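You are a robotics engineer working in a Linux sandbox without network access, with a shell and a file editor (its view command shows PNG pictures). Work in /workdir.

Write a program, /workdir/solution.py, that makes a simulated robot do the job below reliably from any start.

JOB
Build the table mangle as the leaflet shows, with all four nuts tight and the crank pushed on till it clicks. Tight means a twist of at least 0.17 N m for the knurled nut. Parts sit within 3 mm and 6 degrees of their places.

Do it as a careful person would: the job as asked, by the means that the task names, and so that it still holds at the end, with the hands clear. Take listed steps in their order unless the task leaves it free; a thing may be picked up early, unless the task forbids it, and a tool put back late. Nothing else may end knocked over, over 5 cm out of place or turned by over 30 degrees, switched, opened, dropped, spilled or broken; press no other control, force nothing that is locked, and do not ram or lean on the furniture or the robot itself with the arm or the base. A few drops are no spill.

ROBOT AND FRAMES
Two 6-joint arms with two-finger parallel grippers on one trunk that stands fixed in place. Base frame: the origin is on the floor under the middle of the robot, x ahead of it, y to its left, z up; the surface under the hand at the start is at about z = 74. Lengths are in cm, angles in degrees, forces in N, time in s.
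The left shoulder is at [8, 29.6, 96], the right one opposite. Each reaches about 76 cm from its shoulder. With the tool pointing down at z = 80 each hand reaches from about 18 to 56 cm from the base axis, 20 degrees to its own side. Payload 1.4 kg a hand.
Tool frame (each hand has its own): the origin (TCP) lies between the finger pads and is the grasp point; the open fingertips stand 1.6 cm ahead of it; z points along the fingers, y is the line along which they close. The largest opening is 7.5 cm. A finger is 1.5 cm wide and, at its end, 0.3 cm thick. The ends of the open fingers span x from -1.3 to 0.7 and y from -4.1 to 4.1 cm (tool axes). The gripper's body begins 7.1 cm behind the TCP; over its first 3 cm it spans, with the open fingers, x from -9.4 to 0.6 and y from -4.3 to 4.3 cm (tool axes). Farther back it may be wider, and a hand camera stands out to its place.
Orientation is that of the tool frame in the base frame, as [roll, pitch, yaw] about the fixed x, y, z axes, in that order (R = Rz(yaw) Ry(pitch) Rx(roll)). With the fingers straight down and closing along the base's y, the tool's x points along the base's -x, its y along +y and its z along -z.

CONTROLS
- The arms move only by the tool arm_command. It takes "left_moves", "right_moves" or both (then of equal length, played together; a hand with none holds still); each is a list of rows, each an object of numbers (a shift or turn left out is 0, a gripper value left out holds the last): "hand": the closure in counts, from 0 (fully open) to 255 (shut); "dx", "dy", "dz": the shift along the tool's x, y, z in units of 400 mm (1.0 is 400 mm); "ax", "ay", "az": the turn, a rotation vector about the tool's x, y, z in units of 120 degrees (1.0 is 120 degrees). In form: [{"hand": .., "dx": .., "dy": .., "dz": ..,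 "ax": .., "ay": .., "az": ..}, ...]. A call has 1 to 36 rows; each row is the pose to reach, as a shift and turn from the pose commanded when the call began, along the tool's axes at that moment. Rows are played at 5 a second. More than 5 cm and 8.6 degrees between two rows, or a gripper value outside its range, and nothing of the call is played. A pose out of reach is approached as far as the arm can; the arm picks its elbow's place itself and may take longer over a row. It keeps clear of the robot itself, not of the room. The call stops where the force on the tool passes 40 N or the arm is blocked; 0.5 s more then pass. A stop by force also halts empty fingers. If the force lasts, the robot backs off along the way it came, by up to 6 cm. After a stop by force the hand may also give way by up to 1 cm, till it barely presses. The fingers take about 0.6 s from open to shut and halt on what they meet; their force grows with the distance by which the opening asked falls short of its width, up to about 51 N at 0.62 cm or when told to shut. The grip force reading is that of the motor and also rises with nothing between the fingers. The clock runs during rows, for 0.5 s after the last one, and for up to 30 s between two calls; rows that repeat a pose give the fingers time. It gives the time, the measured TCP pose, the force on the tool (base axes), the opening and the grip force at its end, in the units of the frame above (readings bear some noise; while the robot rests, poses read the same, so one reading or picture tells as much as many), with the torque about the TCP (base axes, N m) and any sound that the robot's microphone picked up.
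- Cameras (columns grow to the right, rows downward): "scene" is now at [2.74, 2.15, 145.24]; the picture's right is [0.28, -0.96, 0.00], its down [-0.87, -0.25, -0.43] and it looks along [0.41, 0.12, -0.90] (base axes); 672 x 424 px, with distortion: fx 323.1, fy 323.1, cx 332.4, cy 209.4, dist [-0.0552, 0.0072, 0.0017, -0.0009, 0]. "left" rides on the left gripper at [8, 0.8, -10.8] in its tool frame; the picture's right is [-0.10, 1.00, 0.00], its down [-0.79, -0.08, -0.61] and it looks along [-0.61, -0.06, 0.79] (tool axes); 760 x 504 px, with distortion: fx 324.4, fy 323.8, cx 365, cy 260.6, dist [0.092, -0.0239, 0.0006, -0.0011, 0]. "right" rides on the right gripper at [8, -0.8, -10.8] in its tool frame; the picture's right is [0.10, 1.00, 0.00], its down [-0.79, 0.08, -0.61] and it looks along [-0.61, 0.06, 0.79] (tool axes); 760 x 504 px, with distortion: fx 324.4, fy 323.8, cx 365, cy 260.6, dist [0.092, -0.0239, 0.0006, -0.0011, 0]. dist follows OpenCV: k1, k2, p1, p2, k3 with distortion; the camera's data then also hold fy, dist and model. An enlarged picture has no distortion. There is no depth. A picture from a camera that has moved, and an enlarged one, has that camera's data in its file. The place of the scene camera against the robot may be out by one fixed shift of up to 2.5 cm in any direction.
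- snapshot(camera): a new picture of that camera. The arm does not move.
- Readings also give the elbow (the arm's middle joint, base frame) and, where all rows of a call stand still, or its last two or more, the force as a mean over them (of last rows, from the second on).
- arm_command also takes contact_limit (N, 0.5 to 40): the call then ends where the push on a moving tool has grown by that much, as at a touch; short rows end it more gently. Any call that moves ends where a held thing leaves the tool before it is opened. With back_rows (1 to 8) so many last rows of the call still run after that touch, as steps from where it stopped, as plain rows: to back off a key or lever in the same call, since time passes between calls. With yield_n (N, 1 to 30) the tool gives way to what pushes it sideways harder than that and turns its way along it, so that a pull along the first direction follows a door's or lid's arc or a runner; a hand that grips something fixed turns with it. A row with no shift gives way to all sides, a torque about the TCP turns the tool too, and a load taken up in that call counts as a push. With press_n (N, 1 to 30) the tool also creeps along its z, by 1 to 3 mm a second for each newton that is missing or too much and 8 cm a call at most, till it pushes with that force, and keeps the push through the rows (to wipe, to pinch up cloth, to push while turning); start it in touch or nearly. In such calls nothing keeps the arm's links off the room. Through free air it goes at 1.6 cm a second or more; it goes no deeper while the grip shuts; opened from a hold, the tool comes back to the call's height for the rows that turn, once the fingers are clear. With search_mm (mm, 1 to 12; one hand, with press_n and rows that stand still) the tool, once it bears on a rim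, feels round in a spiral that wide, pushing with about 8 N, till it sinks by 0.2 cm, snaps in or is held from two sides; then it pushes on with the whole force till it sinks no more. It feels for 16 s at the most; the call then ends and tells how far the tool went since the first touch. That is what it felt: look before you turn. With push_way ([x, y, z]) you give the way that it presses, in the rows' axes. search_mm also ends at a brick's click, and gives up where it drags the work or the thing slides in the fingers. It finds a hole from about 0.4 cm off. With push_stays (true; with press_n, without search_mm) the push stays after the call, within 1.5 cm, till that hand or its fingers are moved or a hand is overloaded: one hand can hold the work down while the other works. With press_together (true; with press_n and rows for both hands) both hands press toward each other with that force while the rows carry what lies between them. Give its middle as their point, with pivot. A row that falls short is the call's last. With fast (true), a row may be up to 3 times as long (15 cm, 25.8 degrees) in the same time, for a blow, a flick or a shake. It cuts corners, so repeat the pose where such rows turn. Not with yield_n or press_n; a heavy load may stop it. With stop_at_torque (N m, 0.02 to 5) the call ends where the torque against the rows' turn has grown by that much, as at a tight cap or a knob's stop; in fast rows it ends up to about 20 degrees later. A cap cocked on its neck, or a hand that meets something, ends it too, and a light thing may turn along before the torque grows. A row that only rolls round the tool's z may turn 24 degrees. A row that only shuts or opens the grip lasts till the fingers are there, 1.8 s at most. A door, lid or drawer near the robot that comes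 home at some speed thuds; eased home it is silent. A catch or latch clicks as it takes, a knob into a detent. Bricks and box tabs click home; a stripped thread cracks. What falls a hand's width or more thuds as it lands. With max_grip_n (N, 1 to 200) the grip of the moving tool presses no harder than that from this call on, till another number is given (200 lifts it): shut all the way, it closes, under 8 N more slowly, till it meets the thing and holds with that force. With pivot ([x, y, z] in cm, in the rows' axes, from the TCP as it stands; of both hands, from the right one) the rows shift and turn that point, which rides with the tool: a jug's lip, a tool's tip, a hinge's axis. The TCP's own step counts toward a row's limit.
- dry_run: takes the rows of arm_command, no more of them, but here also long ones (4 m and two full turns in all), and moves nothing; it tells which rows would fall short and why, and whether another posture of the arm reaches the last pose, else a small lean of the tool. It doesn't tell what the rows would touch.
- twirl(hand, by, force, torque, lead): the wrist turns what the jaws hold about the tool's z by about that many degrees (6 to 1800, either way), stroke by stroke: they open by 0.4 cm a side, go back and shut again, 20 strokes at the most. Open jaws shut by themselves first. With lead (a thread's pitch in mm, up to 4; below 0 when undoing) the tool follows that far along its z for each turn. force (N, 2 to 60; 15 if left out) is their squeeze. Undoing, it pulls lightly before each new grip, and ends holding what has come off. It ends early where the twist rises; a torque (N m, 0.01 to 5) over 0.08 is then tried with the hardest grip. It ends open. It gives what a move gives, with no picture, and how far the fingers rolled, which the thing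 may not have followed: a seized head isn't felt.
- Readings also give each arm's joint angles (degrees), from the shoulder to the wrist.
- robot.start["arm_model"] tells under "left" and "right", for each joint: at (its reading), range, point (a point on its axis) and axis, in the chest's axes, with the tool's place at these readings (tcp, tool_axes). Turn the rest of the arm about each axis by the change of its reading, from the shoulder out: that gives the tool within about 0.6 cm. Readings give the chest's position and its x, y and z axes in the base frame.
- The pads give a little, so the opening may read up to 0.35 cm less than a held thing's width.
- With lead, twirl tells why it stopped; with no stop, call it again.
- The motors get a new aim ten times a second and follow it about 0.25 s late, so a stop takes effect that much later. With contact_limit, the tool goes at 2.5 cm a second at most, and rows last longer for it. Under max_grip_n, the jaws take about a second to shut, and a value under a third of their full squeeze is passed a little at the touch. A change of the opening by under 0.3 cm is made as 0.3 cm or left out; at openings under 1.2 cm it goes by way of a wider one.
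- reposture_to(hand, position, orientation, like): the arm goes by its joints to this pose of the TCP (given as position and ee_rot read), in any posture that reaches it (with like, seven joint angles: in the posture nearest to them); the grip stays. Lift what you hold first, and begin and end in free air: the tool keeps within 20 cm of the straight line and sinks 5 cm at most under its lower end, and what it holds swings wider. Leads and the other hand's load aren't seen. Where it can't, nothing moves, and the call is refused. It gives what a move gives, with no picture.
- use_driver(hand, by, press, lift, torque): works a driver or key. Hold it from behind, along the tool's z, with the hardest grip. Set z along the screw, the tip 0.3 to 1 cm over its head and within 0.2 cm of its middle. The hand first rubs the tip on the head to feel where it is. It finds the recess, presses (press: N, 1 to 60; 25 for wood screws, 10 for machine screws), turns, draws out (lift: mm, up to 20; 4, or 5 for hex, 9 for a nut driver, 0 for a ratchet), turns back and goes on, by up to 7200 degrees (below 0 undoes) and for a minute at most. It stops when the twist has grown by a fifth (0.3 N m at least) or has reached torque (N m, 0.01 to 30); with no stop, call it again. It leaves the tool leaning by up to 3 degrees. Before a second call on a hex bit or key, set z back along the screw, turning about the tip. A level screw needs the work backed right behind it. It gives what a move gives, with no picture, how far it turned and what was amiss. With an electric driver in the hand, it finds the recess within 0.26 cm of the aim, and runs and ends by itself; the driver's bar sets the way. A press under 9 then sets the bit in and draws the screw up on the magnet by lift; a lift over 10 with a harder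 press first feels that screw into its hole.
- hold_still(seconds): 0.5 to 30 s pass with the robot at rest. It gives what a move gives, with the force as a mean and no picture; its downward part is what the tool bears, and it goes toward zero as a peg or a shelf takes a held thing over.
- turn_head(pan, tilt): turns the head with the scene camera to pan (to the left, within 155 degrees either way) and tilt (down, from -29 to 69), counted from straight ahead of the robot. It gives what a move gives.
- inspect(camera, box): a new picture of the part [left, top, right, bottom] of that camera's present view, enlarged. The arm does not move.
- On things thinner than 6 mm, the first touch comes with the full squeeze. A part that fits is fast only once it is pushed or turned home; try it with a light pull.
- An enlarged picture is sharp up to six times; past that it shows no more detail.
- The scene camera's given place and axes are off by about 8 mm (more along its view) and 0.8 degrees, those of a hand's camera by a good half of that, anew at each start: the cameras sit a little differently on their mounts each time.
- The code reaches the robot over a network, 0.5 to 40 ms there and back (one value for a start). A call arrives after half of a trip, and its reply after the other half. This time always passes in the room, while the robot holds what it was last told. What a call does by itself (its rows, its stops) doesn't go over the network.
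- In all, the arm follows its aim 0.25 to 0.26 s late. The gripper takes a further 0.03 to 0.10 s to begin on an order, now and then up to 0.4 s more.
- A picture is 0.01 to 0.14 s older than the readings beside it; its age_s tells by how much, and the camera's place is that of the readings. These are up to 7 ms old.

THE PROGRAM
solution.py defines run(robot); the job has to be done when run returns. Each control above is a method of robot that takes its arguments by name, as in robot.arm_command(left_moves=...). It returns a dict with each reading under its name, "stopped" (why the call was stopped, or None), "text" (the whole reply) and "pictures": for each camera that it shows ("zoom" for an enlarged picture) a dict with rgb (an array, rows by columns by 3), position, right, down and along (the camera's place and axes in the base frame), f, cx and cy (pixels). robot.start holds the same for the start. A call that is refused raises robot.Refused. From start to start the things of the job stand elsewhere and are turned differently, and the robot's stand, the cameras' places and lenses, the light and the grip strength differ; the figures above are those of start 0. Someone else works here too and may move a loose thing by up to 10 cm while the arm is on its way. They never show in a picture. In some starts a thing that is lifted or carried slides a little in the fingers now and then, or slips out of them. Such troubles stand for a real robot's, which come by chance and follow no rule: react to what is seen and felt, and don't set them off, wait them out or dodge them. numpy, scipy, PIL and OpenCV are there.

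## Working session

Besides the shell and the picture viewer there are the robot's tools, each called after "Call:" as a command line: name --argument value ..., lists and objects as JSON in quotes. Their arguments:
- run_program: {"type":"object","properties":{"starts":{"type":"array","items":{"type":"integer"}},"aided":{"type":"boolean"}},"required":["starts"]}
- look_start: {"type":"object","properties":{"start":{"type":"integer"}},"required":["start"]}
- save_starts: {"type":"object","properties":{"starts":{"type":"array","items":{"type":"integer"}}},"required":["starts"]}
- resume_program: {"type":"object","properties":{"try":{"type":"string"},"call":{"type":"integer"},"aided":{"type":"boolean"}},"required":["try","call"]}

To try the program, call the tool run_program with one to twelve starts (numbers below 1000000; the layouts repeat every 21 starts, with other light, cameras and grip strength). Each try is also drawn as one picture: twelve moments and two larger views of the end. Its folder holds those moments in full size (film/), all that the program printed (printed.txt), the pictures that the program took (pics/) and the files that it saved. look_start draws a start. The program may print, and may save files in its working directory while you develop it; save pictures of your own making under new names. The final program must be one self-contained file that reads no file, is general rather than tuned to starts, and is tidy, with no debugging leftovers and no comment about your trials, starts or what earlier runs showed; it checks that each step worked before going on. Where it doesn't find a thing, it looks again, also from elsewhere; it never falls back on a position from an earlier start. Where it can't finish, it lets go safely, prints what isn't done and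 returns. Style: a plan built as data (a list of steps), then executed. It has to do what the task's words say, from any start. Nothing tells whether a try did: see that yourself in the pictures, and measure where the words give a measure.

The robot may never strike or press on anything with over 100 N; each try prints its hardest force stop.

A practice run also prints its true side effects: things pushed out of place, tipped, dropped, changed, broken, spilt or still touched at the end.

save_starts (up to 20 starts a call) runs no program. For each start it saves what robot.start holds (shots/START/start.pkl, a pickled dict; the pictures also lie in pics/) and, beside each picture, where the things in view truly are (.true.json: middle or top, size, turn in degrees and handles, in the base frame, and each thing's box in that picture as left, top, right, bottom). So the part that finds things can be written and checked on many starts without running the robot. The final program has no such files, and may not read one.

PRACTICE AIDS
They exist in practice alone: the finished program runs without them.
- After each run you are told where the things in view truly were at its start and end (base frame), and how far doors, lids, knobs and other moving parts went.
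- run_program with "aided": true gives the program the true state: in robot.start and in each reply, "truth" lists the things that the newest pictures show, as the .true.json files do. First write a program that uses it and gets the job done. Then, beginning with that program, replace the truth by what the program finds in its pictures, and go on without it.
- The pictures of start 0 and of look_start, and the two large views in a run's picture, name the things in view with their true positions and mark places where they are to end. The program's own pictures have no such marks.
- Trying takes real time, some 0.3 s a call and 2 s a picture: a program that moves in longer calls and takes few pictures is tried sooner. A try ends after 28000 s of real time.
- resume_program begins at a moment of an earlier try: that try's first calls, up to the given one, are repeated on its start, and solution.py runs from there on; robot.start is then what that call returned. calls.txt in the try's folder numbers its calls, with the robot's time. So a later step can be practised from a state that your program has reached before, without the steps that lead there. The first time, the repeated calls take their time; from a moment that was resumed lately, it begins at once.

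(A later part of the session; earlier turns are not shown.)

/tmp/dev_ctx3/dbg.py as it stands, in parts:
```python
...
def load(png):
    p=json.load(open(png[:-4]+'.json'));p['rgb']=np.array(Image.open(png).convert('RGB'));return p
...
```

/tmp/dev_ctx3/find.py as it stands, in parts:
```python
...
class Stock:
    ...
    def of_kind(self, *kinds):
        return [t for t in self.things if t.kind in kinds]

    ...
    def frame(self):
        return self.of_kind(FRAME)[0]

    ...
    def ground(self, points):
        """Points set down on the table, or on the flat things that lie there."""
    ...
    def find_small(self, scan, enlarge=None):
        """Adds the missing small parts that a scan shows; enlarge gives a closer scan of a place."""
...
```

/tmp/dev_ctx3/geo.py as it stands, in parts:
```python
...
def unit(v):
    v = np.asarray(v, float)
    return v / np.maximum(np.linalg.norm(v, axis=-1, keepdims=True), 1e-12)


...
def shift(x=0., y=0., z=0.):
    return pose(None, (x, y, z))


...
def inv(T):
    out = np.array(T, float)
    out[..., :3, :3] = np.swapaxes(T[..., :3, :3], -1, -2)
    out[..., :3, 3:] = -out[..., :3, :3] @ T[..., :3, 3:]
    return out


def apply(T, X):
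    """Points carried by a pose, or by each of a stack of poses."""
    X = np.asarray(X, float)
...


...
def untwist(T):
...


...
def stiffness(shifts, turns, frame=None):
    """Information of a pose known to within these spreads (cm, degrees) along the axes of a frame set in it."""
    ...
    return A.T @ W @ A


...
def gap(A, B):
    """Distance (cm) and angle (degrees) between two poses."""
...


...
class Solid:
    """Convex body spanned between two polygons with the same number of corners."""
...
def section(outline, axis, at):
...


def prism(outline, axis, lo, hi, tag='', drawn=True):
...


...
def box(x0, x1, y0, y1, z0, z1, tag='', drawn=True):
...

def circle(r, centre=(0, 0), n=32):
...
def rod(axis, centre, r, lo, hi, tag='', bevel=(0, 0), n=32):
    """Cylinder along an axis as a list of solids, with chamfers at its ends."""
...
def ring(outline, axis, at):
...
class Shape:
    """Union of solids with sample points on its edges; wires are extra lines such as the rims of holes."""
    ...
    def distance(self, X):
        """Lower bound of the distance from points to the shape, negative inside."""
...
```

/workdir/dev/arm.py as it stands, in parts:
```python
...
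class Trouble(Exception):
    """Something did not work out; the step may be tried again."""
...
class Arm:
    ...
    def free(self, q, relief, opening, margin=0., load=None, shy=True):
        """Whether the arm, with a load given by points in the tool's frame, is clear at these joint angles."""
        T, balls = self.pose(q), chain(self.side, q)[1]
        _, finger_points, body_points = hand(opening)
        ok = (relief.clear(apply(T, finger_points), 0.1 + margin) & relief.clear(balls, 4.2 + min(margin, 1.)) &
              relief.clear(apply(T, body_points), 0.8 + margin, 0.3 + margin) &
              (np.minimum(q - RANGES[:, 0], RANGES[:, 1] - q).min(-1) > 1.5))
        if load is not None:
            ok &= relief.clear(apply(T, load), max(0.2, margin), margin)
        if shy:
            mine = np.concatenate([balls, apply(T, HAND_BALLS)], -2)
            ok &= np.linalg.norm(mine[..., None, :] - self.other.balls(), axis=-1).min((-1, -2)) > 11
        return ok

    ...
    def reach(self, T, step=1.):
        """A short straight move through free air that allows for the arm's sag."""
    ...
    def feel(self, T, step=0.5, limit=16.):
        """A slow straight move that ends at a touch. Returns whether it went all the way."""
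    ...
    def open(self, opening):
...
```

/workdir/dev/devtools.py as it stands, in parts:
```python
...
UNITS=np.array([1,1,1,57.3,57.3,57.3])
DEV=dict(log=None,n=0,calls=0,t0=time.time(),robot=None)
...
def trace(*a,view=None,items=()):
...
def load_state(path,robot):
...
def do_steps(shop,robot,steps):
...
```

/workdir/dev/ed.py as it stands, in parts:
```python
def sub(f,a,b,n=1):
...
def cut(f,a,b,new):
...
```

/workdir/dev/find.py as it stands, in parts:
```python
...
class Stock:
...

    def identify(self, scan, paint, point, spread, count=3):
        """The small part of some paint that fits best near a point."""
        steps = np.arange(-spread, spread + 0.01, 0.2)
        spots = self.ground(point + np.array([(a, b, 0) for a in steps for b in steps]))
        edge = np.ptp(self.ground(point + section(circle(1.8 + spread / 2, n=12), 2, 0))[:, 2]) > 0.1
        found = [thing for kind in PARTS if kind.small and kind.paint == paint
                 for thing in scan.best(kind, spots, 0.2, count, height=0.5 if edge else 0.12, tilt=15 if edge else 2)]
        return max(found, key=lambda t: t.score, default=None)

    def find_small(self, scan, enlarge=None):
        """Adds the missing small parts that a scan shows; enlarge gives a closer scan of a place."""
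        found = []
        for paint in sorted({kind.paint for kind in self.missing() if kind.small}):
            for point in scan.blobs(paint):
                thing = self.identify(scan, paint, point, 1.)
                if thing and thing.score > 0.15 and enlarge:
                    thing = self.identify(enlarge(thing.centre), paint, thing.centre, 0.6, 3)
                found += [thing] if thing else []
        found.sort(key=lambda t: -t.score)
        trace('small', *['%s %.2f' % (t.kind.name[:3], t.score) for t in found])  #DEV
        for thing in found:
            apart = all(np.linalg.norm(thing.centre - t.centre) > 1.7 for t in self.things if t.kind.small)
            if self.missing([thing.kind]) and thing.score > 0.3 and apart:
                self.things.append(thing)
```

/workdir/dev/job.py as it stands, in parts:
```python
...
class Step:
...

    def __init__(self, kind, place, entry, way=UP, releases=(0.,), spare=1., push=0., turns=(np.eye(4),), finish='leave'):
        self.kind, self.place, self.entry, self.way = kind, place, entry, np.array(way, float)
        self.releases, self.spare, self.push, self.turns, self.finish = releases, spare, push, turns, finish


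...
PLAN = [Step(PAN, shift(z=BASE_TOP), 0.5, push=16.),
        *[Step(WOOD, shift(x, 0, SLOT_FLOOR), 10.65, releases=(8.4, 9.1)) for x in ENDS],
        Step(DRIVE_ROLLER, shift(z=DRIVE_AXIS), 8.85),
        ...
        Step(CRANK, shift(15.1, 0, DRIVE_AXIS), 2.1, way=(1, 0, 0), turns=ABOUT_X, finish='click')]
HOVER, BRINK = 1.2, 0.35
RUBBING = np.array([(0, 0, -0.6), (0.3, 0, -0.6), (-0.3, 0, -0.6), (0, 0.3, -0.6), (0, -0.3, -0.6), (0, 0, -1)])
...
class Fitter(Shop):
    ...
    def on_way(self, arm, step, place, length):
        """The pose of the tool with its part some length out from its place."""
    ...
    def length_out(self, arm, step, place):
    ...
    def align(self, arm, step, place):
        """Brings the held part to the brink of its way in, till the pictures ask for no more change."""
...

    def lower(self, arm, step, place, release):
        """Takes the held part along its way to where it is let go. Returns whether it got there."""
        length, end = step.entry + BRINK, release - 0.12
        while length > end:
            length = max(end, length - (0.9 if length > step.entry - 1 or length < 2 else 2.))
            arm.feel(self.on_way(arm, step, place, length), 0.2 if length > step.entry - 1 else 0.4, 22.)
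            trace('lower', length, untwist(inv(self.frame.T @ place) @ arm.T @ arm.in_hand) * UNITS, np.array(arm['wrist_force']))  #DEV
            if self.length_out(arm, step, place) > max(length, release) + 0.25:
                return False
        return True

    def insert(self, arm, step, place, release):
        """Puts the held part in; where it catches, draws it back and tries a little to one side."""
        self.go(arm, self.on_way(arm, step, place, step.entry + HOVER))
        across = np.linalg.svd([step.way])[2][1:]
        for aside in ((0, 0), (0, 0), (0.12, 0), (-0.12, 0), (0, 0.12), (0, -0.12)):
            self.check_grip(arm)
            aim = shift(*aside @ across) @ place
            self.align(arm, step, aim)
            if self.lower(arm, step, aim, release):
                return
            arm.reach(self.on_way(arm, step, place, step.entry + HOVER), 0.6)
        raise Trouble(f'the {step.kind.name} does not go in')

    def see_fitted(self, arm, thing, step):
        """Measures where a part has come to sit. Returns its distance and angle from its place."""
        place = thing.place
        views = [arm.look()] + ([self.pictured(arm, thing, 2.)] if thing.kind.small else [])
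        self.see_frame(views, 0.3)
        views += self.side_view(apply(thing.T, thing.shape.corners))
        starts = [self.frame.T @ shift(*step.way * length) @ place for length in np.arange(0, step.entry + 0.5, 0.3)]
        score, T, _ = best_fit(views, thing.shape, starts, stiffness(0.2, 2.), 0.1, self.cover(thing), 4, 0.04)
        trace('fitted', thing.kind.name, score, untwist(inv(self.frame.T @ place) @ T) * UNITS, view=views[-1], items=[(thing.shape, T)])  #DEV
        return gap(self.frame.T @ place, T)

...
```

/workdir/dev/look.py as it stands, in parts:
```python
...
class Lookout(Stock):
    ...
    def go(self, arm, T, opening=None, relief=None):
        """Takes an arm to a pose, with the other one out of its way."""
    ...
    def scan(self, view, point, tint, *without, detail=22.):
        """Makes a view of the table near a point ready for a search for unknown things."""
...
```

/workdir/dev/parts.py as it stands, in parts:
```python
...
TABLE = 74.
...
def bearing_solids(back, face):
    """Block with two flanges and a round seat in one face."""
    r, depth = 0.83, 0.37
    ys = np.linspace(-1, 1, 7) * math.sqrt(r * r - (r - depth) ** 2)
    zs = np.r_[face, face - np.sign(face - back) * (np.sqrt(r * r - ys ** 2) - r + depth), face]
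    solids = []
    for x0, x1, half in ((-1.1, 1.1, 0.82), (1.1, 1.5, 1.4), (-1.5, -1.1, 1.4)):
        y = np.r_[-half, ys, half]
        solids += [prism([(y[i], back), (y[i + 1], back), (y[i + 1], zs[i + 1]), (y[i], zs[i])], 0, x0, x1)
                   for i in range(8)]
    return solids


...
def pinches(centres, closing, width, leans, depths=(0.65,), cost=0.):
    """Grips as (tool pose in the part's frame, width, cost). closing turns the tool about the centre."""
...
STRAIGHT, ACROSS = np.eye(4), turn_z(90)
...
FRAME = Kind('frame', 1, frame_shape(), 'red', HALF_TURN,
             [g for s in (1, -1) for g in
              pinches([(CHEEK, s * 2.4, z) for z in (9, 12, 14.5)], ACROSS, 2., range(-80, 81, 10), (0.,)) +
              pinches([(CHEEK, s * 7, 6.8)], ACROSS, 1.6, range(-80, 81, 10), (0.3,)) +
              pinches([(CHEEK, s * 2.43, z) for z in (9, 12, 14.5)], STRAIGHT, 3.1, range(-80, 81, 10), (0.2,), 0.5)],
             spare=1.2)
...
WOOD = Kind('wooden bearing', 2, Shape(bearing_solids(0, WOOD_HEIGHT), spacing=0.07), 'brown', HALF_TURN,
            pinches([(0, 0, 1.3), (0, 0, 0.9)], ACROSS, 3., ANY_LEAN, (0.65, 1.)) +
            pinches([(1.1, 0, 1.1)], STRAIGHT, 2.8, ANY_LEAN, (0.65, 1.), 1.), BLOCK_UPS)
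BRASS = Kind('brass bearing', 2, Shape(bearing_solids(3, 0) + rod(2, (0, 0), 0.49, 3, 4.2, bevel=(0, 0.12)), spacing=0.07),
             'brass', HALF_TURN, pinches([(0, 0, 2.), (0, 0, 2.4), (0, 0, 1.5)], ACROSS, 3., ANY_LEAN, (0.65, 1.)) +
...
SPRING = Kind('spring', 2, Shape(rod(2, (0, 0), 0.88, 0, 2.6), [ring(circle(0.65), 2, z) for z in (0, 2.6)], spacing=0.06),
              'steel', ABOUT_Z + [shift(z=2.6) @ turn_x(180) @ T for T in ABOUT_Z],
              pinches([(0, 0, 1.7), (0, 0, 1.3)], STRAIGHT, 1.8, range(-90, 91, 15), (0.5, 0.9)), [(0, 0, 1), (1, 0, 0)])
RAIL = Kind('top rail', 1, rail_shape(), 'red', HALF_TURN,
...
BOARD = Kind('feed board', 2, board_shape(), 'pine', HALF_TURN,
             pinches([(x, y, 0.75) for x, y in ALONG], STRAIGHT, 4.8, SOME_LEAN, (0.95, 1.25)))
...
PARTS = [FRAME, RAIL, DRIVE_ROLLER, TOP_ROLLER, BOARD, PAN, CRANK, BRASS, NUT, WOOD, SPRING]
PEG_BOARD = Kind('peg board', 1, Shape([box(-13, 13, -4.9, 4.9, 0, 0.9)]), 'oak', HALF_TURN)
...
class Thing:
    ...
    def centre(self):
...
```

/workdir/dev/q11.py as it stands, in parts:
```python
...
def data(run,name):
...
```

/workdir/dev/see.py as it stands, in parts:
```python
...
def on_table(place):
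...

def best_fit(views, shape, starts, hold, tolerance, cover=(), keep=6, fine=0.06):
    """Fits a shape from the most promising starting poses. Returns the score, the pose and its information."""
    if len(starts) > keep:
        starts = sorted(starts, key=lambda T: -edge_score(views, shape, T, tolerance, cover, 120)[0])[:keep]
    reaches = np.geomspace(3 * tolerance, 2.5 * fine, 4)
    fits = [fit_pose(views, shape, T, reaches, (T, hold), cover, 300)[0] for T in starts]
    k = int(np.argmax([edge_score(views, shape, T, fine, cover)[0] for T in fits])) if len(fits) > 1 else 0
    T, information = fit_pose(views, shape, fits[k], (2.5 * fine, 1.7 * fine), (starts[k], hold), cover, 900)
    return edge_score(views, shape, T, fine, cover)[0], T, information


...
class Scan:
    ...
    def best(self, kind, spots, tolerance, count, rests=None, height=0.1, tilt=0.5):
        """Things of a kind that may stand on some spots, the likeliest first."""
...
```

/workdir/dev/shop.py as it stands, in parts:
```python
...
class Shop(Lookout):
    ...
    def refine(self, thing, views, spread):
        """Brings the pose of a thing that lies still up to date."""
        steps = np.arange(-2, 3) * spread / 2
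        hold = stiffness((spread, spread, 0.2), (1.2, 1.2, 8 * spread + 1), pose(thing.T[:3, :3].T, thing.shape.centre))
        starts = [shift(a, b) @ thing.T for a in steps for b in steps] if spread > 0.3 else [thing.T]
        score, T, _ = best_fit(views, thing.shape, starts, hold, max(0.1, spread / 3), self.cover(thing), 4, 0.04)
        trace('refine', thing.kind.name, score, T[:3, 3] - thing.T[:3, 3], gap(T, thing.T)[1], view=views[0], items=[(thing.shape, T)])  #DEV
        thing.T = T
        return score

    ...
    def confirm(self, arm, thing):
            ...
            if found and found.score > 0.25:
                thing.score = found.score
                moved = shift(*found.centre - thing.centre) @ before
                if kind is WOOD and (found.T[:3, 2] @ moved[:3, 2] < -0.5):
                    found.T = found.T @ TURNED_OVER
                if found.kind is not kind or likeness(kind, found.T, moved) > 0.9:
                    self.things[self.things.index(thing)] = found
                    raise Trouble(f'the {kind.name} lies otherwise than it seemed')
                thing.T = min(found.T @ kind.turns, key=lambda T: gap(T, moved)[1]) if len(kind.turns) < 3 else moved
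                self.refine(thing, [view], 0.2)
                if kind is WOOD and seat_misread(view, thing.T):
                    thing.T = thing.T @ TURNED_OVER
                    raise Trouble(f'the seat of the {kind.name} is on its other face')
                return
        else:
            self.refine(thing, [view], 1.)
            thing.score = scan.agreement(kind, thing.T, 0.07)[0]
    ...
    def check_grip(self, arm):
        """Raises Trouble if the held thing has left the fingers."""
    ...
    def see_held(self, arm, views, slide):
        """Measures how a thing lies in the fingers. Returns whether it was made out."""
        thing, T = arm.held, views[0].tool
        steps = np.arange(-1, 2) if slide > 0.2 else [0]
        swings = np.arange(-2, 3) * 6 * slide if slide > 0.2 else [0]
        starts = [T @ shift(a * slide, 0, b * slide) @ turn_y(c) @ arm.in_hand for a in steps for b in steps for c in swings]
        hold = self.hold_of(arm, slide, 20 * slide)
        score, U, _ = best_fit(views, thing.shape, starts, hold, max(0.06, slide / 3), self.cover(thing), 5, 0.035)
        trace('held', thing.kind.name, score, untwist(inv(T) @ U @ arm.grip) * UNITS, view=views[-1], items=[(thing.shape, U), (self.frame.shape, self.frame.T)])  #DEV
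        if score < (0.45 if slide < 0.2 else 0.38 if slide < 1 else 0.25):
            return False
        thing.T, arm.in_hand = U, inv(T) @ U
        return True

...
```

View /workdir/pics/m.png

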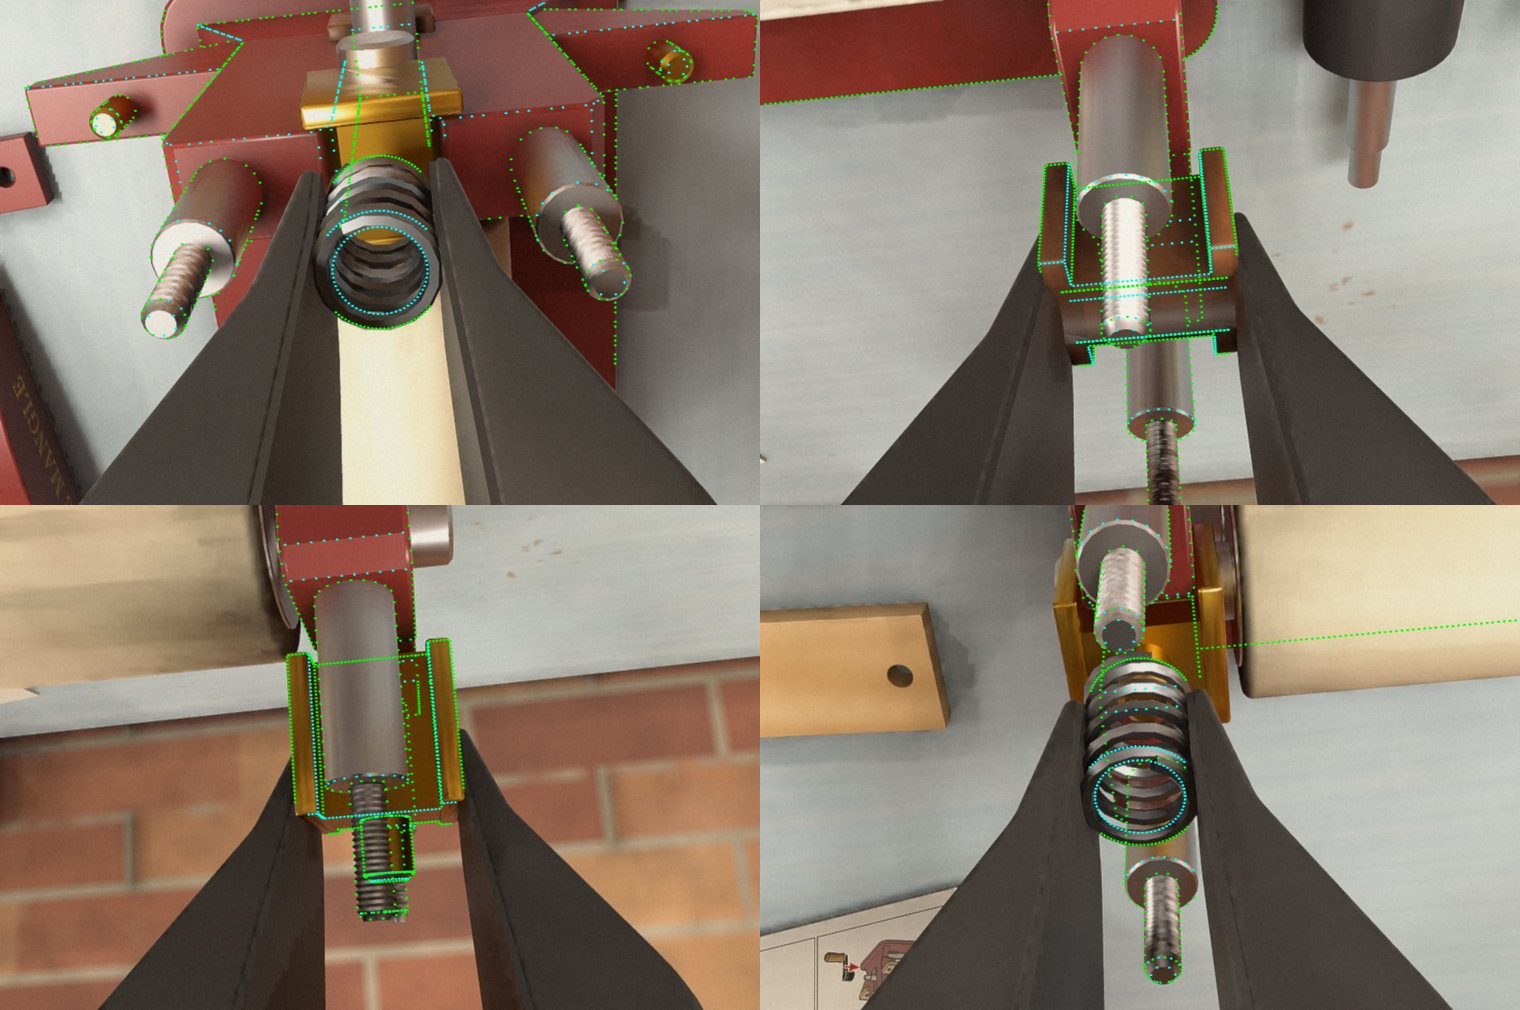

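```bash
cd /workdir/dev; cat > q13.py <<'E'
from q11 import *
def scaled(solids,wires,s,c):
    def f(X): return c+(np.asarray(X)-c)*s
    return [Solid(f(a.a),f(a.b),a.tag,a.drawn) for a in solids]
def test(D,shape,label):
    out=[]
    for v,T,F in D:
        tool=v.tool;hold=stiffness((.5,.04,.5),(.6,10,.6),inv(inv(tool)@T))
        T0=v.items[0]
        sc,U,_=best_fit([v],shape,[T0],hold,.1,[(FRAME.shape,F,.05)],5,.035)
        ray=unit(apply(T,shape.centre)-v.T[:3,3]);e=apply(U,shape.centre)-apply(T,shape.centre)
        out.append((e@ray,np.linalg.norm(e-ray*(e@ray)),sc))
    o=np.array(out);print(label,'along',o[:,0].round(2),'mean %.2f across %.2f score %.2f'%tuple(o.mean(0)))
def blocks(back,face,hx,hi,cy,fy):
    r, depth = 0.83, 0.37
    ys = np.linspace(-1, 1, 7) * math.sqrt(r * r - (r - depth) ** 2)
    zs = np.r_[face, face - np.sign(face - back) * (np.sqrt(r * r - ys ** 2) - r + depth), face]
    solids = []
    for x0, x1, half in ((-hi, hi, cy), (hi, hx, fy), (-hx, -hi, fy)):
        y = np.r_[-half, ys, half]
        solids += [prism([(y[i], back), (y[i + 1], back), (y[i + 1], zs[i + 1]), (y[i], zs[i])], 0, x0, x1) for i in range(8)]
    return solids
if __name__=='__main__':
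    D=data(26,'wood')
    for P in ((1.5,1.1,.82,1.4,0,2.2),(1.47,1.07,.8,1.36,.02,2.18),(1.47,1.06,.78,1.32,0,2.2),(1.46,1.08,.8,1.34,0,2.2)):
        test(D,Shape(blocks(P[4],P[5],*P[:4]),spacing=.07),P)
    D=data(26,'brass')
    for P in ((1.5,1.1,.82,1.4,0,3,.49,4.2),(1.47,1.07,.8,1.36,.03,2.98,.48,4.16),(1.466,1.1,.81,1.3,.09,3.07,.46,4.27),(1.46,1.08,.8,1.34,0,3,.47,4.2)):
        test(D,Shape(blocks(P[5],P[4],*P[:4])+rod(2,(0,0),P[6],P[5],P[7],bevel=(0,.12)),spacing=.07),P)
    D=data(26,'spring')
    for r,ri,z0,z1,b in ((.88,.65,0,2.6,0),(.85,.62,0,2.6,0),(.85,.62,0,2.6,.06),(.84,.6,0,2.56,.06),(.83,.62,0,2.56,.04)):
        test(D,Shape(rod(2,(0,0),r,z0,z1,bevel=(b,b)),[ring(circle(ri),2,z) for z in(z0,z1)],spacing=.06),(r,ri,z0,z1,b))
E
python3 q13.py; grep -h -A12 '"coil spring"' ../shots/8/pics/*scene*.true.json | head -40 | tr -d '\n ' ; echo; python3 - <<'E'
import json,glob
seen={}
for f in glob.glob('/workdir/shots/*/pics/*.true.json'):
    d=json.load(open(f)); d=d if isinstance(d,list) else d.get('things',d)
    for t in d:
        seen.setdefault(t['name'],[]).append(tuple(t.get('size',())))
from collections import Counter
for k,v in seen.items(): print(k,Counter(v).most_common(3))
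E
```

```text
(1.5, 1.1, 0.82, 1.4, 0, 2.2) along [0.35 0.33 0.37 0.4  0.38 0.41 0.43 0.37 0.25 0.15] mean 0.34 across 0.06 score 0.65
(1.47, 1.07, 0.8, 1.36, 0.02, 2.18) along [ 0.05  0.03  0.07  0.11  0.06  0.1   0.12  0.06 -0.04 -0.12] mean 0.04 across 0.05 score 0.68
(1.47, 1.06, 0.78, 1.32, 0, 2.2) along [ 0.   -0.04  0.01  0.06 -0.01  0.04  0.07  0.   -0.1  -0.15] mean -0.01 across 0.05 score 0.70
(1.46, 1.08, 0.8, 1.34, 0, 2.2) along [ 0.06  0.06  0.08  0.11  0.1   0.12  0.15  0.1  -0.04 -0.14] mean 0.06 across 0.05 score 0.65
(1.5, 1.1, 0.82, 1.4, 0, 3, 0.49, 4.2) along [0.23 0.27 0.29 0.34 0.36] mean 0.30 across 0.09 score 0.70
(1.47, 1.07, 0.8, 1.36, 0.03, 2.98, 0.48, 4.16) along [-0.05  0.    0.02  0.03  0.06] mean 0.01 across 0.09 score 0.72
(1.466, 1.1, 0.81, 1.3, 0.09, 3.07, 0.46, 4.27) along [-0.04 -0.02  0.02  0.06  0.05] mean 0.01 across 0.03 score 0.73
(1.46, 1.08, 0.8, 1.34, 0, 3, 0.47, 4.2) along [0.01 0.02 0.04 0.08 0.09] mean 0.05 across 0.07 score 0.73
(0.88, 0.65, 0, 2.6, 0) along [0.87 0.08 0.04 0.19 0.08 0.05 0.96 0.58 0.6  1.07] mean 0.45 across 0.08 score 0.77
(0.85, 0.62, 0, 2.6, 0) along [ 0.45  0.48  0.42  0.12 -0.04 -0.15  0.76  0.22  0.69  0.72] mean 0.37 across 0.08 score 0.76
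(0.85, 0.62, 0, 2.6, 0.06) along [0.77 0.74 0.7  0.48 0.61 0.31 0.26 0.15 0.24 0.75] mean 0.50 across 0.07 score 0.69
(0.84, 0.6, 0, 2.56, 0.06) along [1.02 0.59 0.52 1.12 0.92 0.87 0.68 0.53 0.54 0.54] mean 0.73 across 0.08 score 0.68
(0.83, 0.62, 0, 2.56, 0.04) along [1.01 0.95 0.86 0.49 0.93 0.14 0.74 0.63 0.64 0.61] mean 0.70 across 0.08 score 0.68
{"time_s":0.0,"things":[{"name":"mangleframe","centre":[45.2,33.2,84.7],"size":[30.0,18.8,21.4],"yaw":-92.0,"tilt":0,"foot_top_z":[74.0,95.4],"box":[179,155,306,252]},{"name":"drippan","centre":[35.7,79.3,75.0],"size":[20.0,5.5,2.0],"yaw":-73.0,"tilt":0,"foot_top_z":[74.0,76.0],"box":[104,209,132,228]},{"name":"driveroller","centre":[42.4,53.1,77.4],"size":[5.0,5.0,31.6],"yaw":90.0,"tilt":90,"foot_top_z":[74.8,80.0],"box":[151,191,190,262]},{"name":"toproller","centre":[41.0,61.8,77.4],"size":[5.0,5.0,28.8],"yaw":-90.0,"tilt":90,"foot_top_z":[74.8,80.0],"box":[123,173,179,254]},{"name":"woodenbearing","centre":[63.8,18.1,75.1],"size":[3.0,2.8,2.2],"yaw":-170.0,"tilt":0,"foot_top_z":[74.0,76.2],"box":[311,174,320,185]},{"name":"brassbearing","centre":[41.4,-24.0,76.1],"size":[3.0,2.8,4.2],"yaw":152.0,"tilt":0,"foot_top_z":[74.0,78.2],"box":[442,256,460,275]},{"name":"coilspring","centre":[45.2,5.8,75.3],"size":[1.8,1.8,2.6],"yaw":93.0,"tilt":0,"foot_top_z":[74.0,76.6],"box":[340,230,346,240]},{"name":"feedboard","centre":[40.3,-2.7,74.6],"size":[27.6,4.8,1.2],"yaw":-90.0,"tilt":0,"foot_top_z":[74.0,75.2],"box":[319,240,422,275]},{"name":"woodenbearing","centre":[27.1,-18.4,75.1],"size":[3.0,2.8,2.2],"yaw":-32.0,"tilt":0,"foot_top_z":[74.0,76.2],"box":[420,306,438,325]},{"name":"brassbearing","centre":[59.1,-0.9,76.1],"size":[3.0,2.8,4.2],"yaw":-85.0,"tilt":0,"foot_top_z":[74.0,78.2]},{"name":"coilspring","centre":[21.8,28.4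,75.3],"size":[1.8,1.8,2.6],"yaw":-90.0,"tilt":0,"foot_top_z":[74.0,76.6],"box":[231,295,241,304]},{"name":"feedboard","centre":[50.8,-2.1,74.6],"size":[27.6,4.8,1.2],"yaw":-95.0,"tilt":0,"foot_top_z":[74.0,75.2],"box":[325,207,363,230]},{"name":"toprail","centre":[29.1,29.9,75.9],"size":[27.6,8.2,3.8],"yaw":-87.0,"tilt":0,"foot_top_z":[74.0,77.8],"box":[187,251,297,297]},{"name":"knurlednut","centre":[55.0,-6.9,74.8],"size":[2.4,2.4,1.6],"yaw":68.0,"tilt":0,"foot_top_z":[74.0,75.6]},{"name":"knurlednut","centre":[41.8,14.7,74.8],"size":[2.4,2.4,1.6],"yaw":-166.0,"tilt":0,"foot_top_z":[74.0,75.6],"box":[305,235,314,245]},{"name":"knurlednut","centre":[22.5,13.1,74.8],"size":[2.4,2.4,1.6],"yaw":1.0,"tilt":0,"foot_top_z":[74.0,75.6],"box":[292,305,302,315]}]}
mangle frame [((30.0, 18.8, 21.4), 60)]
drip pan [((20.0, 5.5, 2.0), 48)]
drive roller [((5.0, 5.0, 31.6), 60)]
top roller [((5.0, 5.0, 28.8), 60)]
wooden bearing [((3.0, 2.8, 2.2), 120)]
brass bearing [((3.0, 2.8, 4.2), 120)]
coil spring [((1.8, 1.8, 2.6), 120)]
feed board [((27.6, 4.8, 1.2), 120)]
top rail [((27.6, 8.2, 3.8), 60)]
knurled nut [((2.4, 2.4, 1.6), 192)]
```

```bash
cd /workdir/dev; cat ed.py; sed -n 15,106p kin.py; sed -n 30,58p space.py; sed -n 228,236p geo.py
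```

```text
def sub(f,a,b,n=1):
    f='/workdir/dev/'+f;s=open(f).read();assert a in s,(f,a);open(f,'w').write(s.replace(a,b) if n==0 else s.replace(a,b,n))
def cut(f,a,b,new):
    f='/workdir/dev/'+f;s=open(f).read();i=s.index(a);j=s.index(b,i+1) if b else len(s);open(f,'w').write(s[:i]+new+s[j:])


def foot(side):
    """Where the arm's first axis stands, at the shoulder's height."""
    return np.array([6., 30 * SIDES[side], 96])


def tool(yaw=0., lean=0., roll=0., at=(0, 0, 0)):
    """Tool pose: fingers down, leaned forward about the closing line, rolled sideways, then yawed."""
    return shift(*at) @ turn_z(yaw) @ turn_y(-lean) @ turn_x(roll) @ TOOL_DOWN


def spin(axis, angle):
    R = np.zeros(np.shape(angle) + (3, 3))
    i, j = (axis + 1) % 3, (axis + 2) % 3
    R[..., axis, axis] = 1
    R[..., i, i] = R[..., j, j] = np.cos(angle)
    R[..., j, i] = np.sin(angle)
    R[..., i, j] = -R[..., j, i]
    return R


def chain(side, q):
    """Tool poses for joint angles in degrees (any leading shape), and centres of balls that wrap the arm."""
    s, a = SIDES[side], np.radians(q)
    base = spin(2, -s * a[..., 0])
    upper = base @ spin(1, a[..., 1])
    fore = upper @ spin(1, a[..., 2])
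    wrist = fore @ spin(1, a[..., 3])
    R = wrist @ spin(0, -s * a[..., 4]) @ spin(1, a[..., 5]) @ np.array([[1., 0, 0], [0, 0, -s], [0, s, 0]])
    elbow = foot(side) + 2 * base[..., 0] + UPPER_ARM * upper[..., 2]
    fourth = elbow + fore @ np.array([-6, 0, 24.5])
    fifth = fourth + WRIST * wrist[..., 2]
    T = np.zeros(R.shape[:-2] + (4, 4))
    T[..., :3, :3], T[..., :3, 3], T[..., 3, 3] = R, fifth + R @ np.array([4.4, 0, 16.63]), 1
    balls = [elbow, fourth, fifth, fifth - 3.5 * wrist[..., 0], fifth - 7 * wrist[..., 0]]
    balls += [elbow + fore @ np.array([-6, 0, k]) for k in (6., 12., 18.)] + [elbow - 9 * upper[..., 2]]
    return T, np.stack(balls, -2)


def solve_joints(side, T):
    """Joint angles for tool poses (any leading shape), and the room left to the nearest limit in degrees."""
    s = SIDES[side]
    x, z = T[..., :3, 0], T[..., :3, 2]
    wrist = T[..., :3, 3] - 16.63 * z - 4.4 * x - foot(side)
    azimuth = np.arctan2(wrist[..., 1], wrist[..., 0])
    out = np.stack([np.cos(azimuth), np.sin(azimuth), 0 * azimuth], -1)
    across = np.stack([-np.sin(azimuth), np.cos(azimuth), 0 * azimuth], -1)
    pitch = np.arctan2((z * out).sum(-1), z[..., 2])
    r = np.hypot(wrist[..., 0], wrist[..., 1]) - 2 - WRIST * np.sin(pitch)
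    h = wrist[..., 2] - WRIST * np.cos(pitch)
    span = np.hypot(r, h)
    bend = np.arccos(np.clip((span ** 2 - UPPER_ARM ** 2 - FOREARM ** 2) / (2 * UPPER_ARM * FOREARM), -1, 1))
    q2 = np.arctan2(r, h) - np.arctan2(FOREARM * np.sin(bend), UPPER_ARM + FOREARM * np.cos(bend))
    q3 = bend + math.atan2(6, 24.5)
    x0 = out * np.cos(pitch)[..., None] - np.sin(pitch)[..., None] * (0, 0, 1)
    q6 = -s * np.arctan2((np.cross(x0, x) * z).sum(-1), (x0 * x).sum(-1))
    q5 = np.arccos(np.clip(-s * (z * across).sum(-1), -1, 1))
    q = wrap(np.degrees(np.stack([-s * azimuth, q2, q3, pitch - q2 - q3, q5, q6], -1)))
    room = np.minimum(q - RANGES[:, 0], RANGES[:, 1] - q).min(-1)
    return q, np.minimum(room, 8 * (UPPER_ARM + FOREARM - span))


def fingers(opening):
    solids = []
    for s in (1, -1):
        cuts = [section(rectangle(back, FINGER_FRONT, s * (opening / 2 + inner), s * (opening / 2 + outer)), 2, z)
                for z, back, inner, outer in FINGER]
        solids += [Solid(a, b, 'finger') for a, b in zip(cuts, cuts[1:])]
        solids.append(box(-9.4, 0.64, s * (opening / 2 + 0.3), s * (opening / 2 + 2.5), -6.6, -5.1, 'finger', False))
    solids.append(box(-9.4, 0.64, -4.3, 4.3, -8.6, -5.9, drawn=False))
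    return solids


def skin(solids, spacing):
    """Points that cover the surfaces of some solids."""
    points = []
    for solid in solids:
        a, b = np.split(solid.corners, 2)
        size = [np.linalg.norm(d, axis=-1).max() for d in (b - a, np.roll(solid.corners, 1, 0)[1:len(a)] - a[1:],
                                                           np.diff(b, axis=0))]
        for t in np.linspace(0, 1, math.ceil(size[0] / spacing) + 1):
            rim = a + t * (b - a)
            inward = np.linalg.norm(rim - rim.mean(0), axis=1).max()
            for k in np.linspace(1, 0, math.ceil(inward / spacing) + 1) if t in (0, 1) else [1]:
                loop = rim.mean(0) + k * (rim - rim.mean(0))
                u = np.linspace(0, 1, math.ceil(2 * k * max(size[1:]) / spacing) + 1)[:, None, None]
                points.append((loop + u * (np.roll(loop, 1, 0) - loop)).reshape(-1, 3))
    points = np.vstack(points)
    cells = np.round(points / spacing).astype(int)
    outermost = np.argsort(-np.linalg.norm(points - points.mean(0), axis=1))
    return points[outermost[np.unique(cells[outermost], axis=0, return_index=True)[1]]]


def disc(radius):
    n = int(radius + 0.5)
    return (np.hypot(*np.ogrid[-n:n + 1, -n:n + 1]) <= radius + 0.3).astype(np.uint8)


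class Relief:
    """Height map of the table, the robot's trunk and some shapes."""

    def __init__(self, items):
        self.heights = np.full(CELLS, TABLE, np.float32)
        for shape, T in items + [(ROBOT_BODY, np.eye(4)), (ROBOT_NECK, np.eye(4))]:
            stamp(self.heights, shape, T)
        self._swollen = {}

    def under(self, X, radius):
        """The greatest height within a radius of each point."""
        pool = 1 if radius < 1.5 else 4
        if radius not in self._swollen:
            heights = self.heights.reshape(CELLS[0] // pool, pool, -1, pool).max((1, 3))
            self._swollen[radius] = cv2.dilate(heights, disc(radius / CELL / pool))
        i, j = cell_of(X)
        return self._swollen[radius][i // pool, j // pool]

    def clear(self, X, radius, above=None):
        """Whether balls about the points (last but one axis) all stay above the relief."""
        return (X[..., 2] - (radius if above is None else above) > self.under(X, radius)).all(-1)

        return keep

    def distance(self, X):
        """Lower bound of the distance from points to the shape, negative inside."""
        if not len(X):
            return np.zeros(0)
        return np.maximum.reduceat(X @ self.planes[:, :3].T + self.planes[:, 3], self.first, axis=1).min(1)

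    def blocks(self, X, eye, grow=-0.015):
```

```bash
cd /workdir/dev; cat > /tmp/e.py <<'E'
from ed import *
sub('parts.py',"((-1.1, 1.1, 0.82), (1.1, 1.5, 1.4), (-1.5, -1.1, 1.4))","((-1.07, 1.07, 0.79), (1.07, 1.47, 1.33), (-1.47, -1.07, 1.33))")
sub('parts.py',"bearing_solids(3, 0) + rod(2, (0, 0), 0.49, 3, 4.2, bevel=(0, 0.12))","bearing_solids(3.03, 0.05) + rod(2, (0, 0), 0.46, 3.03, 4.23, bevel=(0, 0.12))")
sub('parts.py',"pinches([(0, 0, 1.3), (0, 0, 0.9)], ACROSS","pinches([(0, 0, 1.3), (0, 0, 1.65), (0, 0, 0.9)], ACROSS")
sub('parts.py',"releases" if 0 else "pinches([(0, 0, 1.7), (0, 0, 1.3)], STRAIGHT, 1.8, range(-90, 91, 15), (0.5, 0.9)), [(0, 0, 1), (1, 0, 0)])",
"""[g for lean in (*range(-90, 91, 15), 23) for g in
               pinches([(0, 0, 1.7), (0, 0, 1.3)], STRAIGHT, 1.8, [lean], (0.5, 0.9), min(3, ((lean - 38) / 12) ** 2))],
              [(0, 0, 1), (1, 0, 0)])""")
sub('kin.py',"box(-9.4, 0.64, -4.3, 4.3, -8.6, -5.9, drawn=False)","box(-9.4, 0.64, -4.3, 4.3, -8.6, -6.4, drawn=False)")
sub('arm.py',"0.8 + margin, 0.3 + margin","0.6 + margin, 0.3 + margin")
sub('see.py',"def best_fit(",'''def at_height(view, shape, T, height):
    """A pose slid along the line of sight till the shape's middle is at some height."""
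    ray = apply(T, shape.centre) - view.T[:3, 3]
    return shift(*ray * ((height - view.T[2, 3]) / ray[2] - 1)) @ T


def best_fit(''')
cut('find.py',"    def identify(","    def find_small(",'''    def sunk(self, thing):
        """How deep a thing reaches into the table or the flat things on it."""
        points = apply(thing.T, thing.shape.points[::7])
        flats = [t for t in self.of_kind(PEG_BOARD, BOARD) if t.place is None]
        return max([TABLE - points[:, 2].min()] + [-t.shape.distance(apply(inv(t.T), points)).min() for t in flats])

    def identify(self, scan, paint, point, spread, count=3):
        """The small part of some paint that fits best near a point: lying level, or else tipped on an edge."""
        steps = np.arange(-spread, spread + 0.01, 0.2)
        spots = self.ground(point + np.array([(a, b, 0) for a in steps for b in steps]))
        edge = np.ptp(self.ground(point + section(circle(1.8 + spread / 2, n=12), 2, 0))[:, 2]) > 0.1
        found = []
        for kind in [kind for kind in PARTS if kind.small and kind.paint == paint]:
            for height in np.unique(spots[:, 2].round(1)):
                found += [(t.score, t) for t in scan.best(kind, spots[spots[:, 2].round(1) == height], 0.2, count, height=0.01, tilt=0.3)]
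            if edge and kind is not SPRING:
                found += [(t.score - 0.08, t) for t in scan.best(kind, spots, 0.2, count, height=0.5, tilt=15)]
        return max(found, key=lambda f: f[0] - 0.15 * (self.sunk(f[1]) > 0.35), default=(0, None))[1]

''')
sub('shop.py',"""        thing.T = T
        return score""","""        thing.T = at_height(views[0], thing.shape, T, thing.centre[2]) if thing.kind is SPRING else T
        return score""")
sub('shop.py',"""        thing.T, arm.in_hand = U, inv(T) @ U
""","""        if thing.kind is SPRING:
            U = at_height(views[0], thing.shape, U, apply(T @ arm.in_hand, thing.shape.centre)[2])
        thing.T, arm.in_hand = U, inv(T) @ U
""")
sub('shop.py',"thing.T = min(found.T @ kind.turns, key=lambda T: gap(T, moved)[1]) if len(kind.turns) < 3 else moved",
 "thing.T = min(found.T @ kind.turns, key=lambda T: gap(T, moved)[1]) if len(kind.turns) < 3 else moved")
sub('job.py',"releases=(8.4, 9.1)","releases=(7., 7.7, 8.4, 9.1)")
cut('job.py',"    def lower(","    def see_fitted(",'''    def lower(self, arm, step, place, release):
        """Takes the held part along its way to where it is let go. Returns whether it got there."""
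        length, end = step.entry + BRINK, release - 0.12
        while length > end:
            length = max(end, length - (0.9 if length > step.entry - 1 or length < 2 else 2.))
            arm.feel(self.on_way(arm, step, place, length), 0.2 if length > step.entry - 1 else 0.4, 22.)
            trace('lower', length, untwist(inv(self.frame.T @ place) @ arm.T @ arm.in_hand) * UNITS, np.array(arm['wrist_force']))  #DEV
            if self.length_out(arm, step, place) > max(length + 0.25, release + min(0.5, (step.entry - release) / 2)):
                return False
        return True

    def insert(self, arm, step, place, release):
        """Puts the held part in; where it catches, draws it back and tries a little to one side."""
        self.go(arm, self.on_way(arm, step, place, step.entry + HOVER))
        for pecks in PECKS:
            self.check_grip(arm)
            self.align(arm, step, place)
            sideways = unit(np.cross(step.way, arm.held.centre @ self.frame.T[:3, :3] - (arm.T @ arm.mount)[:3, 3] @ self.frame.T[:3, :3]))
            for a, b in pecks:
                aim = shift(*PECK * (a * np.cross(sideways, step.way) + b * sideways)) @ place
                if a or b:
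                    arm.reach(self.on_way(arm, step, aim, step.entry + BRINK), 0.3)
                if self.lower(arm, step, aim, release):
                    return
                arm.reach(self.on_way(arm, step, aim, step.entry + HOVER), 0.6)
        raise Trouble(f'the {step.kind.name} does not go in')

''')
sub('job.py',"HOVER, BRINK = 1.2, 0.35","""HOVER, BRINK, PECK = 1.2, 0.35, 0.14
PECKS = [[(0, 0)], [(0, 0), (-1, 0), (1, 0)], [(0, -1), (0, 1), (-2, 0), (2, 0)], [(-1, -1), (1, 1), (-1, 1), (1, -1)],
         [(-3, 0), (3, 0), (0, -2), (0, 2)]]""")
E
PYTHONPATH=. python3 /tmp/e.py; sed -i 's/sideways = unit(np.cross(step.way, arm.held.centre @ self.frame.T\[:3, :3\] - (arm.T @ arm.mount)\[:3, 3\] @ self.frame.T\[:3, :3\]))/sideways = unit(np.cross(step.way, (arm.held.centre - (arm.T @ arm.mount)[:3, 3]) @ self.frame.T[:3, :3]))/' job.py
cat > e6.py <<'E'
from devtools import *
@guarded
def run(robot):
    shop=load_state('026_start8/state_6.pkl',robot);L,R=shop.arms
    for t in shop.things:
        if t.kind is SPRING and t.place is None: t.T=on_table(np.r_[t.centre[:2],0])
    do_steps(shop,robot,range(7,10))
E
python3 build.py e6
```

```text
2305 lines
```

Call:
resume_program --try "026_start8" --call 350 --aided true

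```text
start 8: the program ran to its end; ended at 735 s after 97 calls; force stops 0; side effects: none; picture: runs/027_start8/film.png
truly, at the start (base frame, cm): mangle frame middle [45.2, 33.2, 84.7], turned -92.0 degrees; drip pan middle [35.7, 79.3, 75.0], turned -73.0 degrees; drive roller middle [42.4, 53.1, 77.4], turned 90.0 degrees; top roller middle [41.0, 61.8, 77.4], turned -90.0 degrees; wooden bearing middle [63.8, 18.1, 75.1], turned -170.0 degrees; brass bearing middle [41.4, -24.0, 76.1], turned 152.0 degrees; coil spring middle [45.2, 5.8, 75.3], turned 93.0 degrees; feed board middle [40.3, -2.7, 74.6], turned -90.0 degrees; wooden bearing middle [27.1, -18.4, 75.1], turned -32.0 degrees; brass bearing middle [59.1, -0.9, 76.1], turned -85.0 degrees; coil spring middle [21.8, 28.4, 75.3], turned -90.0 degrees; feed board middle [50.8, -2.1, 74.6], turned -95.0 degrees; top rail middle [29.1, 29.9, 75.9], turned -87.0 degrees; knurled nut middle [55.0, -6.9, 74.8], turned 68.0 degrees; knurled nut middle [41.8, 14.7, 74.8], turned -166.0 degrees; knurled nut middle [22.5, 13.1, 74.8], turned 1.0 degrees
truly, at the end (base frame, cm): mangle frame middle [45.2, 33.2, 84.7], turned -92.0 degrees; drip pan middle [45.2, 33.2, 76.6], turned 88.0 degrees; drive roller middle [45.3, 34.5, 82.2], turned 178.0 degrees; top roller middle [45.2, 32.9, 87.1], turned -2.0 degrees; wooden bearing middle [44.8, 20.7, 80.7], turned 88.0 degrees; brass bearing middle [34.1, -18.2, 75.4], turned -144.0 degrees; coil spring middle [45.9, 45.7, 91.8], turned 86.0 degrees; feed board middle [40.3, -2.7, 74.6], turned -90.0 degrees; brass bearing middle [45.7, 45.7, 89.6], turned -92.0 degrees; coil spring middle [44.9, 21.6, 90.3], turned -4.0 degrees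; feed board middle [50.8, -2.1, 74.6], turned -95.0 degrees; top rail middle [45.2, 33.2, 95.2], turned 88.0 degrees; knurled nut middle [55.0, -6.9, 74.8], turned 68.0 degrees; knurled nut middle [41.8, 14.7, 74.8], turned -166.0 degrees; knurled nut middle [22.5, 13.1, 74.8], turned 1.0 degrees; knurled nut middle [33.2, -3.6, 75.7], turned 79.0 degrees
```

```bash
cd /workdir/dev; ../L ' (side|frame|seat) ' | sed 's/sag .*//' | tail -75
```

```text
c361 align spring .31 [.20 -.02 2.50 -.98 -5.06 .46] 
c363 held spring .65 [-.03 .04 .17 1.74 -6.80 -.63] #6
c363   ERR spring [.05 0 .14]
c363 align spring .18 [.21 .09 1.45 -.50 -2.99 .19] 
c365 held spring .65 [-.03 .04 .17 1.96 -6.78 -.71] #8
c365   ERR spring [.09 .06 .07]
c365 align spring .02 [-.02 .09 1.57 -.42 -.33 -.03] 
c366 lower .65 [.05 .07 1.26 .48 -.38 -.09] [.70 -.40 11.90]
c369 held spring .74 [-.50 .02 .92 1.87 -2.36 -.74] #10
c369   ERR spring [.10 .19 .13]
c369 align spring .42 [-.35 .04 2.33 .04 4.74 -.18] 
c371 held spring .59 [.02 .04 .22 2.32 -.94 -.92] #12
c371   ERR spring [.07 .32 .16]
c371 align spring .21 [-.06 -.13 1.46 -.47 1.72 .05] 
c373 held spring .55 [.22 .06 -.02 2.57 1.07 -1.09] #14
c373   ERR spring [.10 .34 .11]
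c373 align spring .17 [-.13 -.01 1.41 -.37 2.39 .37] 
c375 held spring .56 [.30 .09 -.13 2.50 .60 -1.07] #16
c375   ERR spring [.13 .31 .10]
c375 align spring .04 [-.05 .03 1.50 -.08 -.49 .16] 
c376 lower .65 [-.06 -.04 .66 .01 -.22 .13] [-1.00 -.20 0]
c377 lower -.12 [-.06 -.01 .10 .01 -.23 .13] [.70 .10 3.90]
c382 fitted spring .65 [.10 .04 -.06 -.05 3.82 -1.08] #18
c383   TRUE coil spring [12.52 -.26 17.80] -2.00 tilt 3 [16.50 19.20]
c384 STATE 7 t=646 real=368
c384 legs spring 1 3.79 left leans 0 -.44 [20.78 28.38 75.30] [43.86 21.00 90.22]
c386 confirm spring spring .48 .17
c386 refine spring .75 [.14 .04 -.30] 2.42 #19
c388 refine spring .73 [.11 .03 -.26] .81 #20
c390 gripped spring 0 38.90 [-2.30 -.26 -6.57 .96 1.77 1.85]
c392 TROUBLE the fingers did not close on the spring
c392 legs spring 1 4.49 left leans -11.91 -14.81 [20.72 28.39 75.30] [43.86 21.00 90.22]
c394 confirm spring spring .49 .27
c394 refine spring .66 [-.07 -.04 -.15] 3.43 #21
c396 refine spring .64 [.21 -.10 -.21] 2.61 #22
c398 gripped spring 1.63 51.20 [-.04 .04 -.02 -.14 .14 .08]
c402 held spring .61 [-.02 .03 .24 .18 -8.51 .06] #24
c402   ERR spring [.06 .08 -.06]
c402 align spring .69 [.24 .33 2.35 -.69 -9.02 -.92] 
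c405 held spring .67 [.09 .02 .11 .59 -8.02 .17] #26
c405   ERR spring [.05 .02 -.17]
c405 align spring .12 [-.07 -.02 1.53 .12 .47 .26] 
c406 lower .65 [-.04 -.01 .74 -.06 -.03 .20] [-2.20 0 .50]
c407 lower -.12 [-.06 .01 .07 -.07 -.03 .20] [-.50 -.10 .70]
c412 fitted spring .52 [-.04 .13 -.30 1.31 3.39 -.25] #28
c413   TRUE coil spring [12.52 -.26 17.80] -2.00 tilt 3 [16.50 19.20]
c413   TRUE coil spring [-11.60 -.11 16.30] -92.00 tilt 70 [15.00 17.60]
c414 STATE 8 t=688 real=420
c414 legs top rail 1 2.04 left leans -5.13 -5.04 [28.04 29.93 75.88] [44.37 33.34 93.09]
c416 refine top rail .73 [.16 -.48 .47] 1.16 #29
c416 confirm top rail .82
c418 refine top rail .80 [-.04 -.16 .12] .87 #30
c420 gripped top rail 1.60 51.30 [-.06 -.04 0 .04 -.18 -.04]
c425 held top rail .60 [-.67 .03 .73 -.13 1.61 -.10] #32
c425   ERR top rail [.16 .01 .17]
c425 align top rail 1.20 [1.03 .03 2.36 -.21 .31 .10] 
c429 held top rail .59 [-.70 .02 .81 -.19 1.46 -.09] #34
c429   ERR top rail [.09 -.03 .10]
c429 align top rail .19 [.03 .02 2.29 -.36 -.60 -.17] 
c432 held top rail .60 [-.69 -.02 .80 -.89 1.46 -.36] #36
c432   ERR top rail [.14 -.02 .04]
c432 align top rail .22 [-.13 .03 2.33 .57 -.37 .06] 
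c435 held top rail .60 [-.63 -.02 .78 -1.03 1.40 -.36] #38
c435   ERR top rail [.15 -.10 .08]
c435 align top rail .25 [-.14 .11 2.57 .49 -.40 .11] 
c438 held top rail .58 [-.67 -.02 .82 -1.02 1.41 -.33] #40
c438   ERR top rail [.12 -.03 .01]
c438 align top rail .07 [0 .03 2.50 .04 -.40 -.23] 
c439 lower 1.55 [-.01 -.01 1.52 -.05 -.14 -.16] [2.50 .20 -3.40]
c440 lower .65 [.01 .04 .64 -.05 -.14 -.26] [1.70 .90 -2.80]
c441 lower -.12 [-.10 -.02 0 .27 .15 -.19] [1.50 -1.00 -.30]
c445 fitted top rail .64 [-.07 .06 -.05 1.52 -.52 -.21] #42
c446   TRUE top rail [0 0 21.20] 0 tilt 0 [19.30 23.10]
c447 STATE 9 t=735 real=492
c447 END real=492
```

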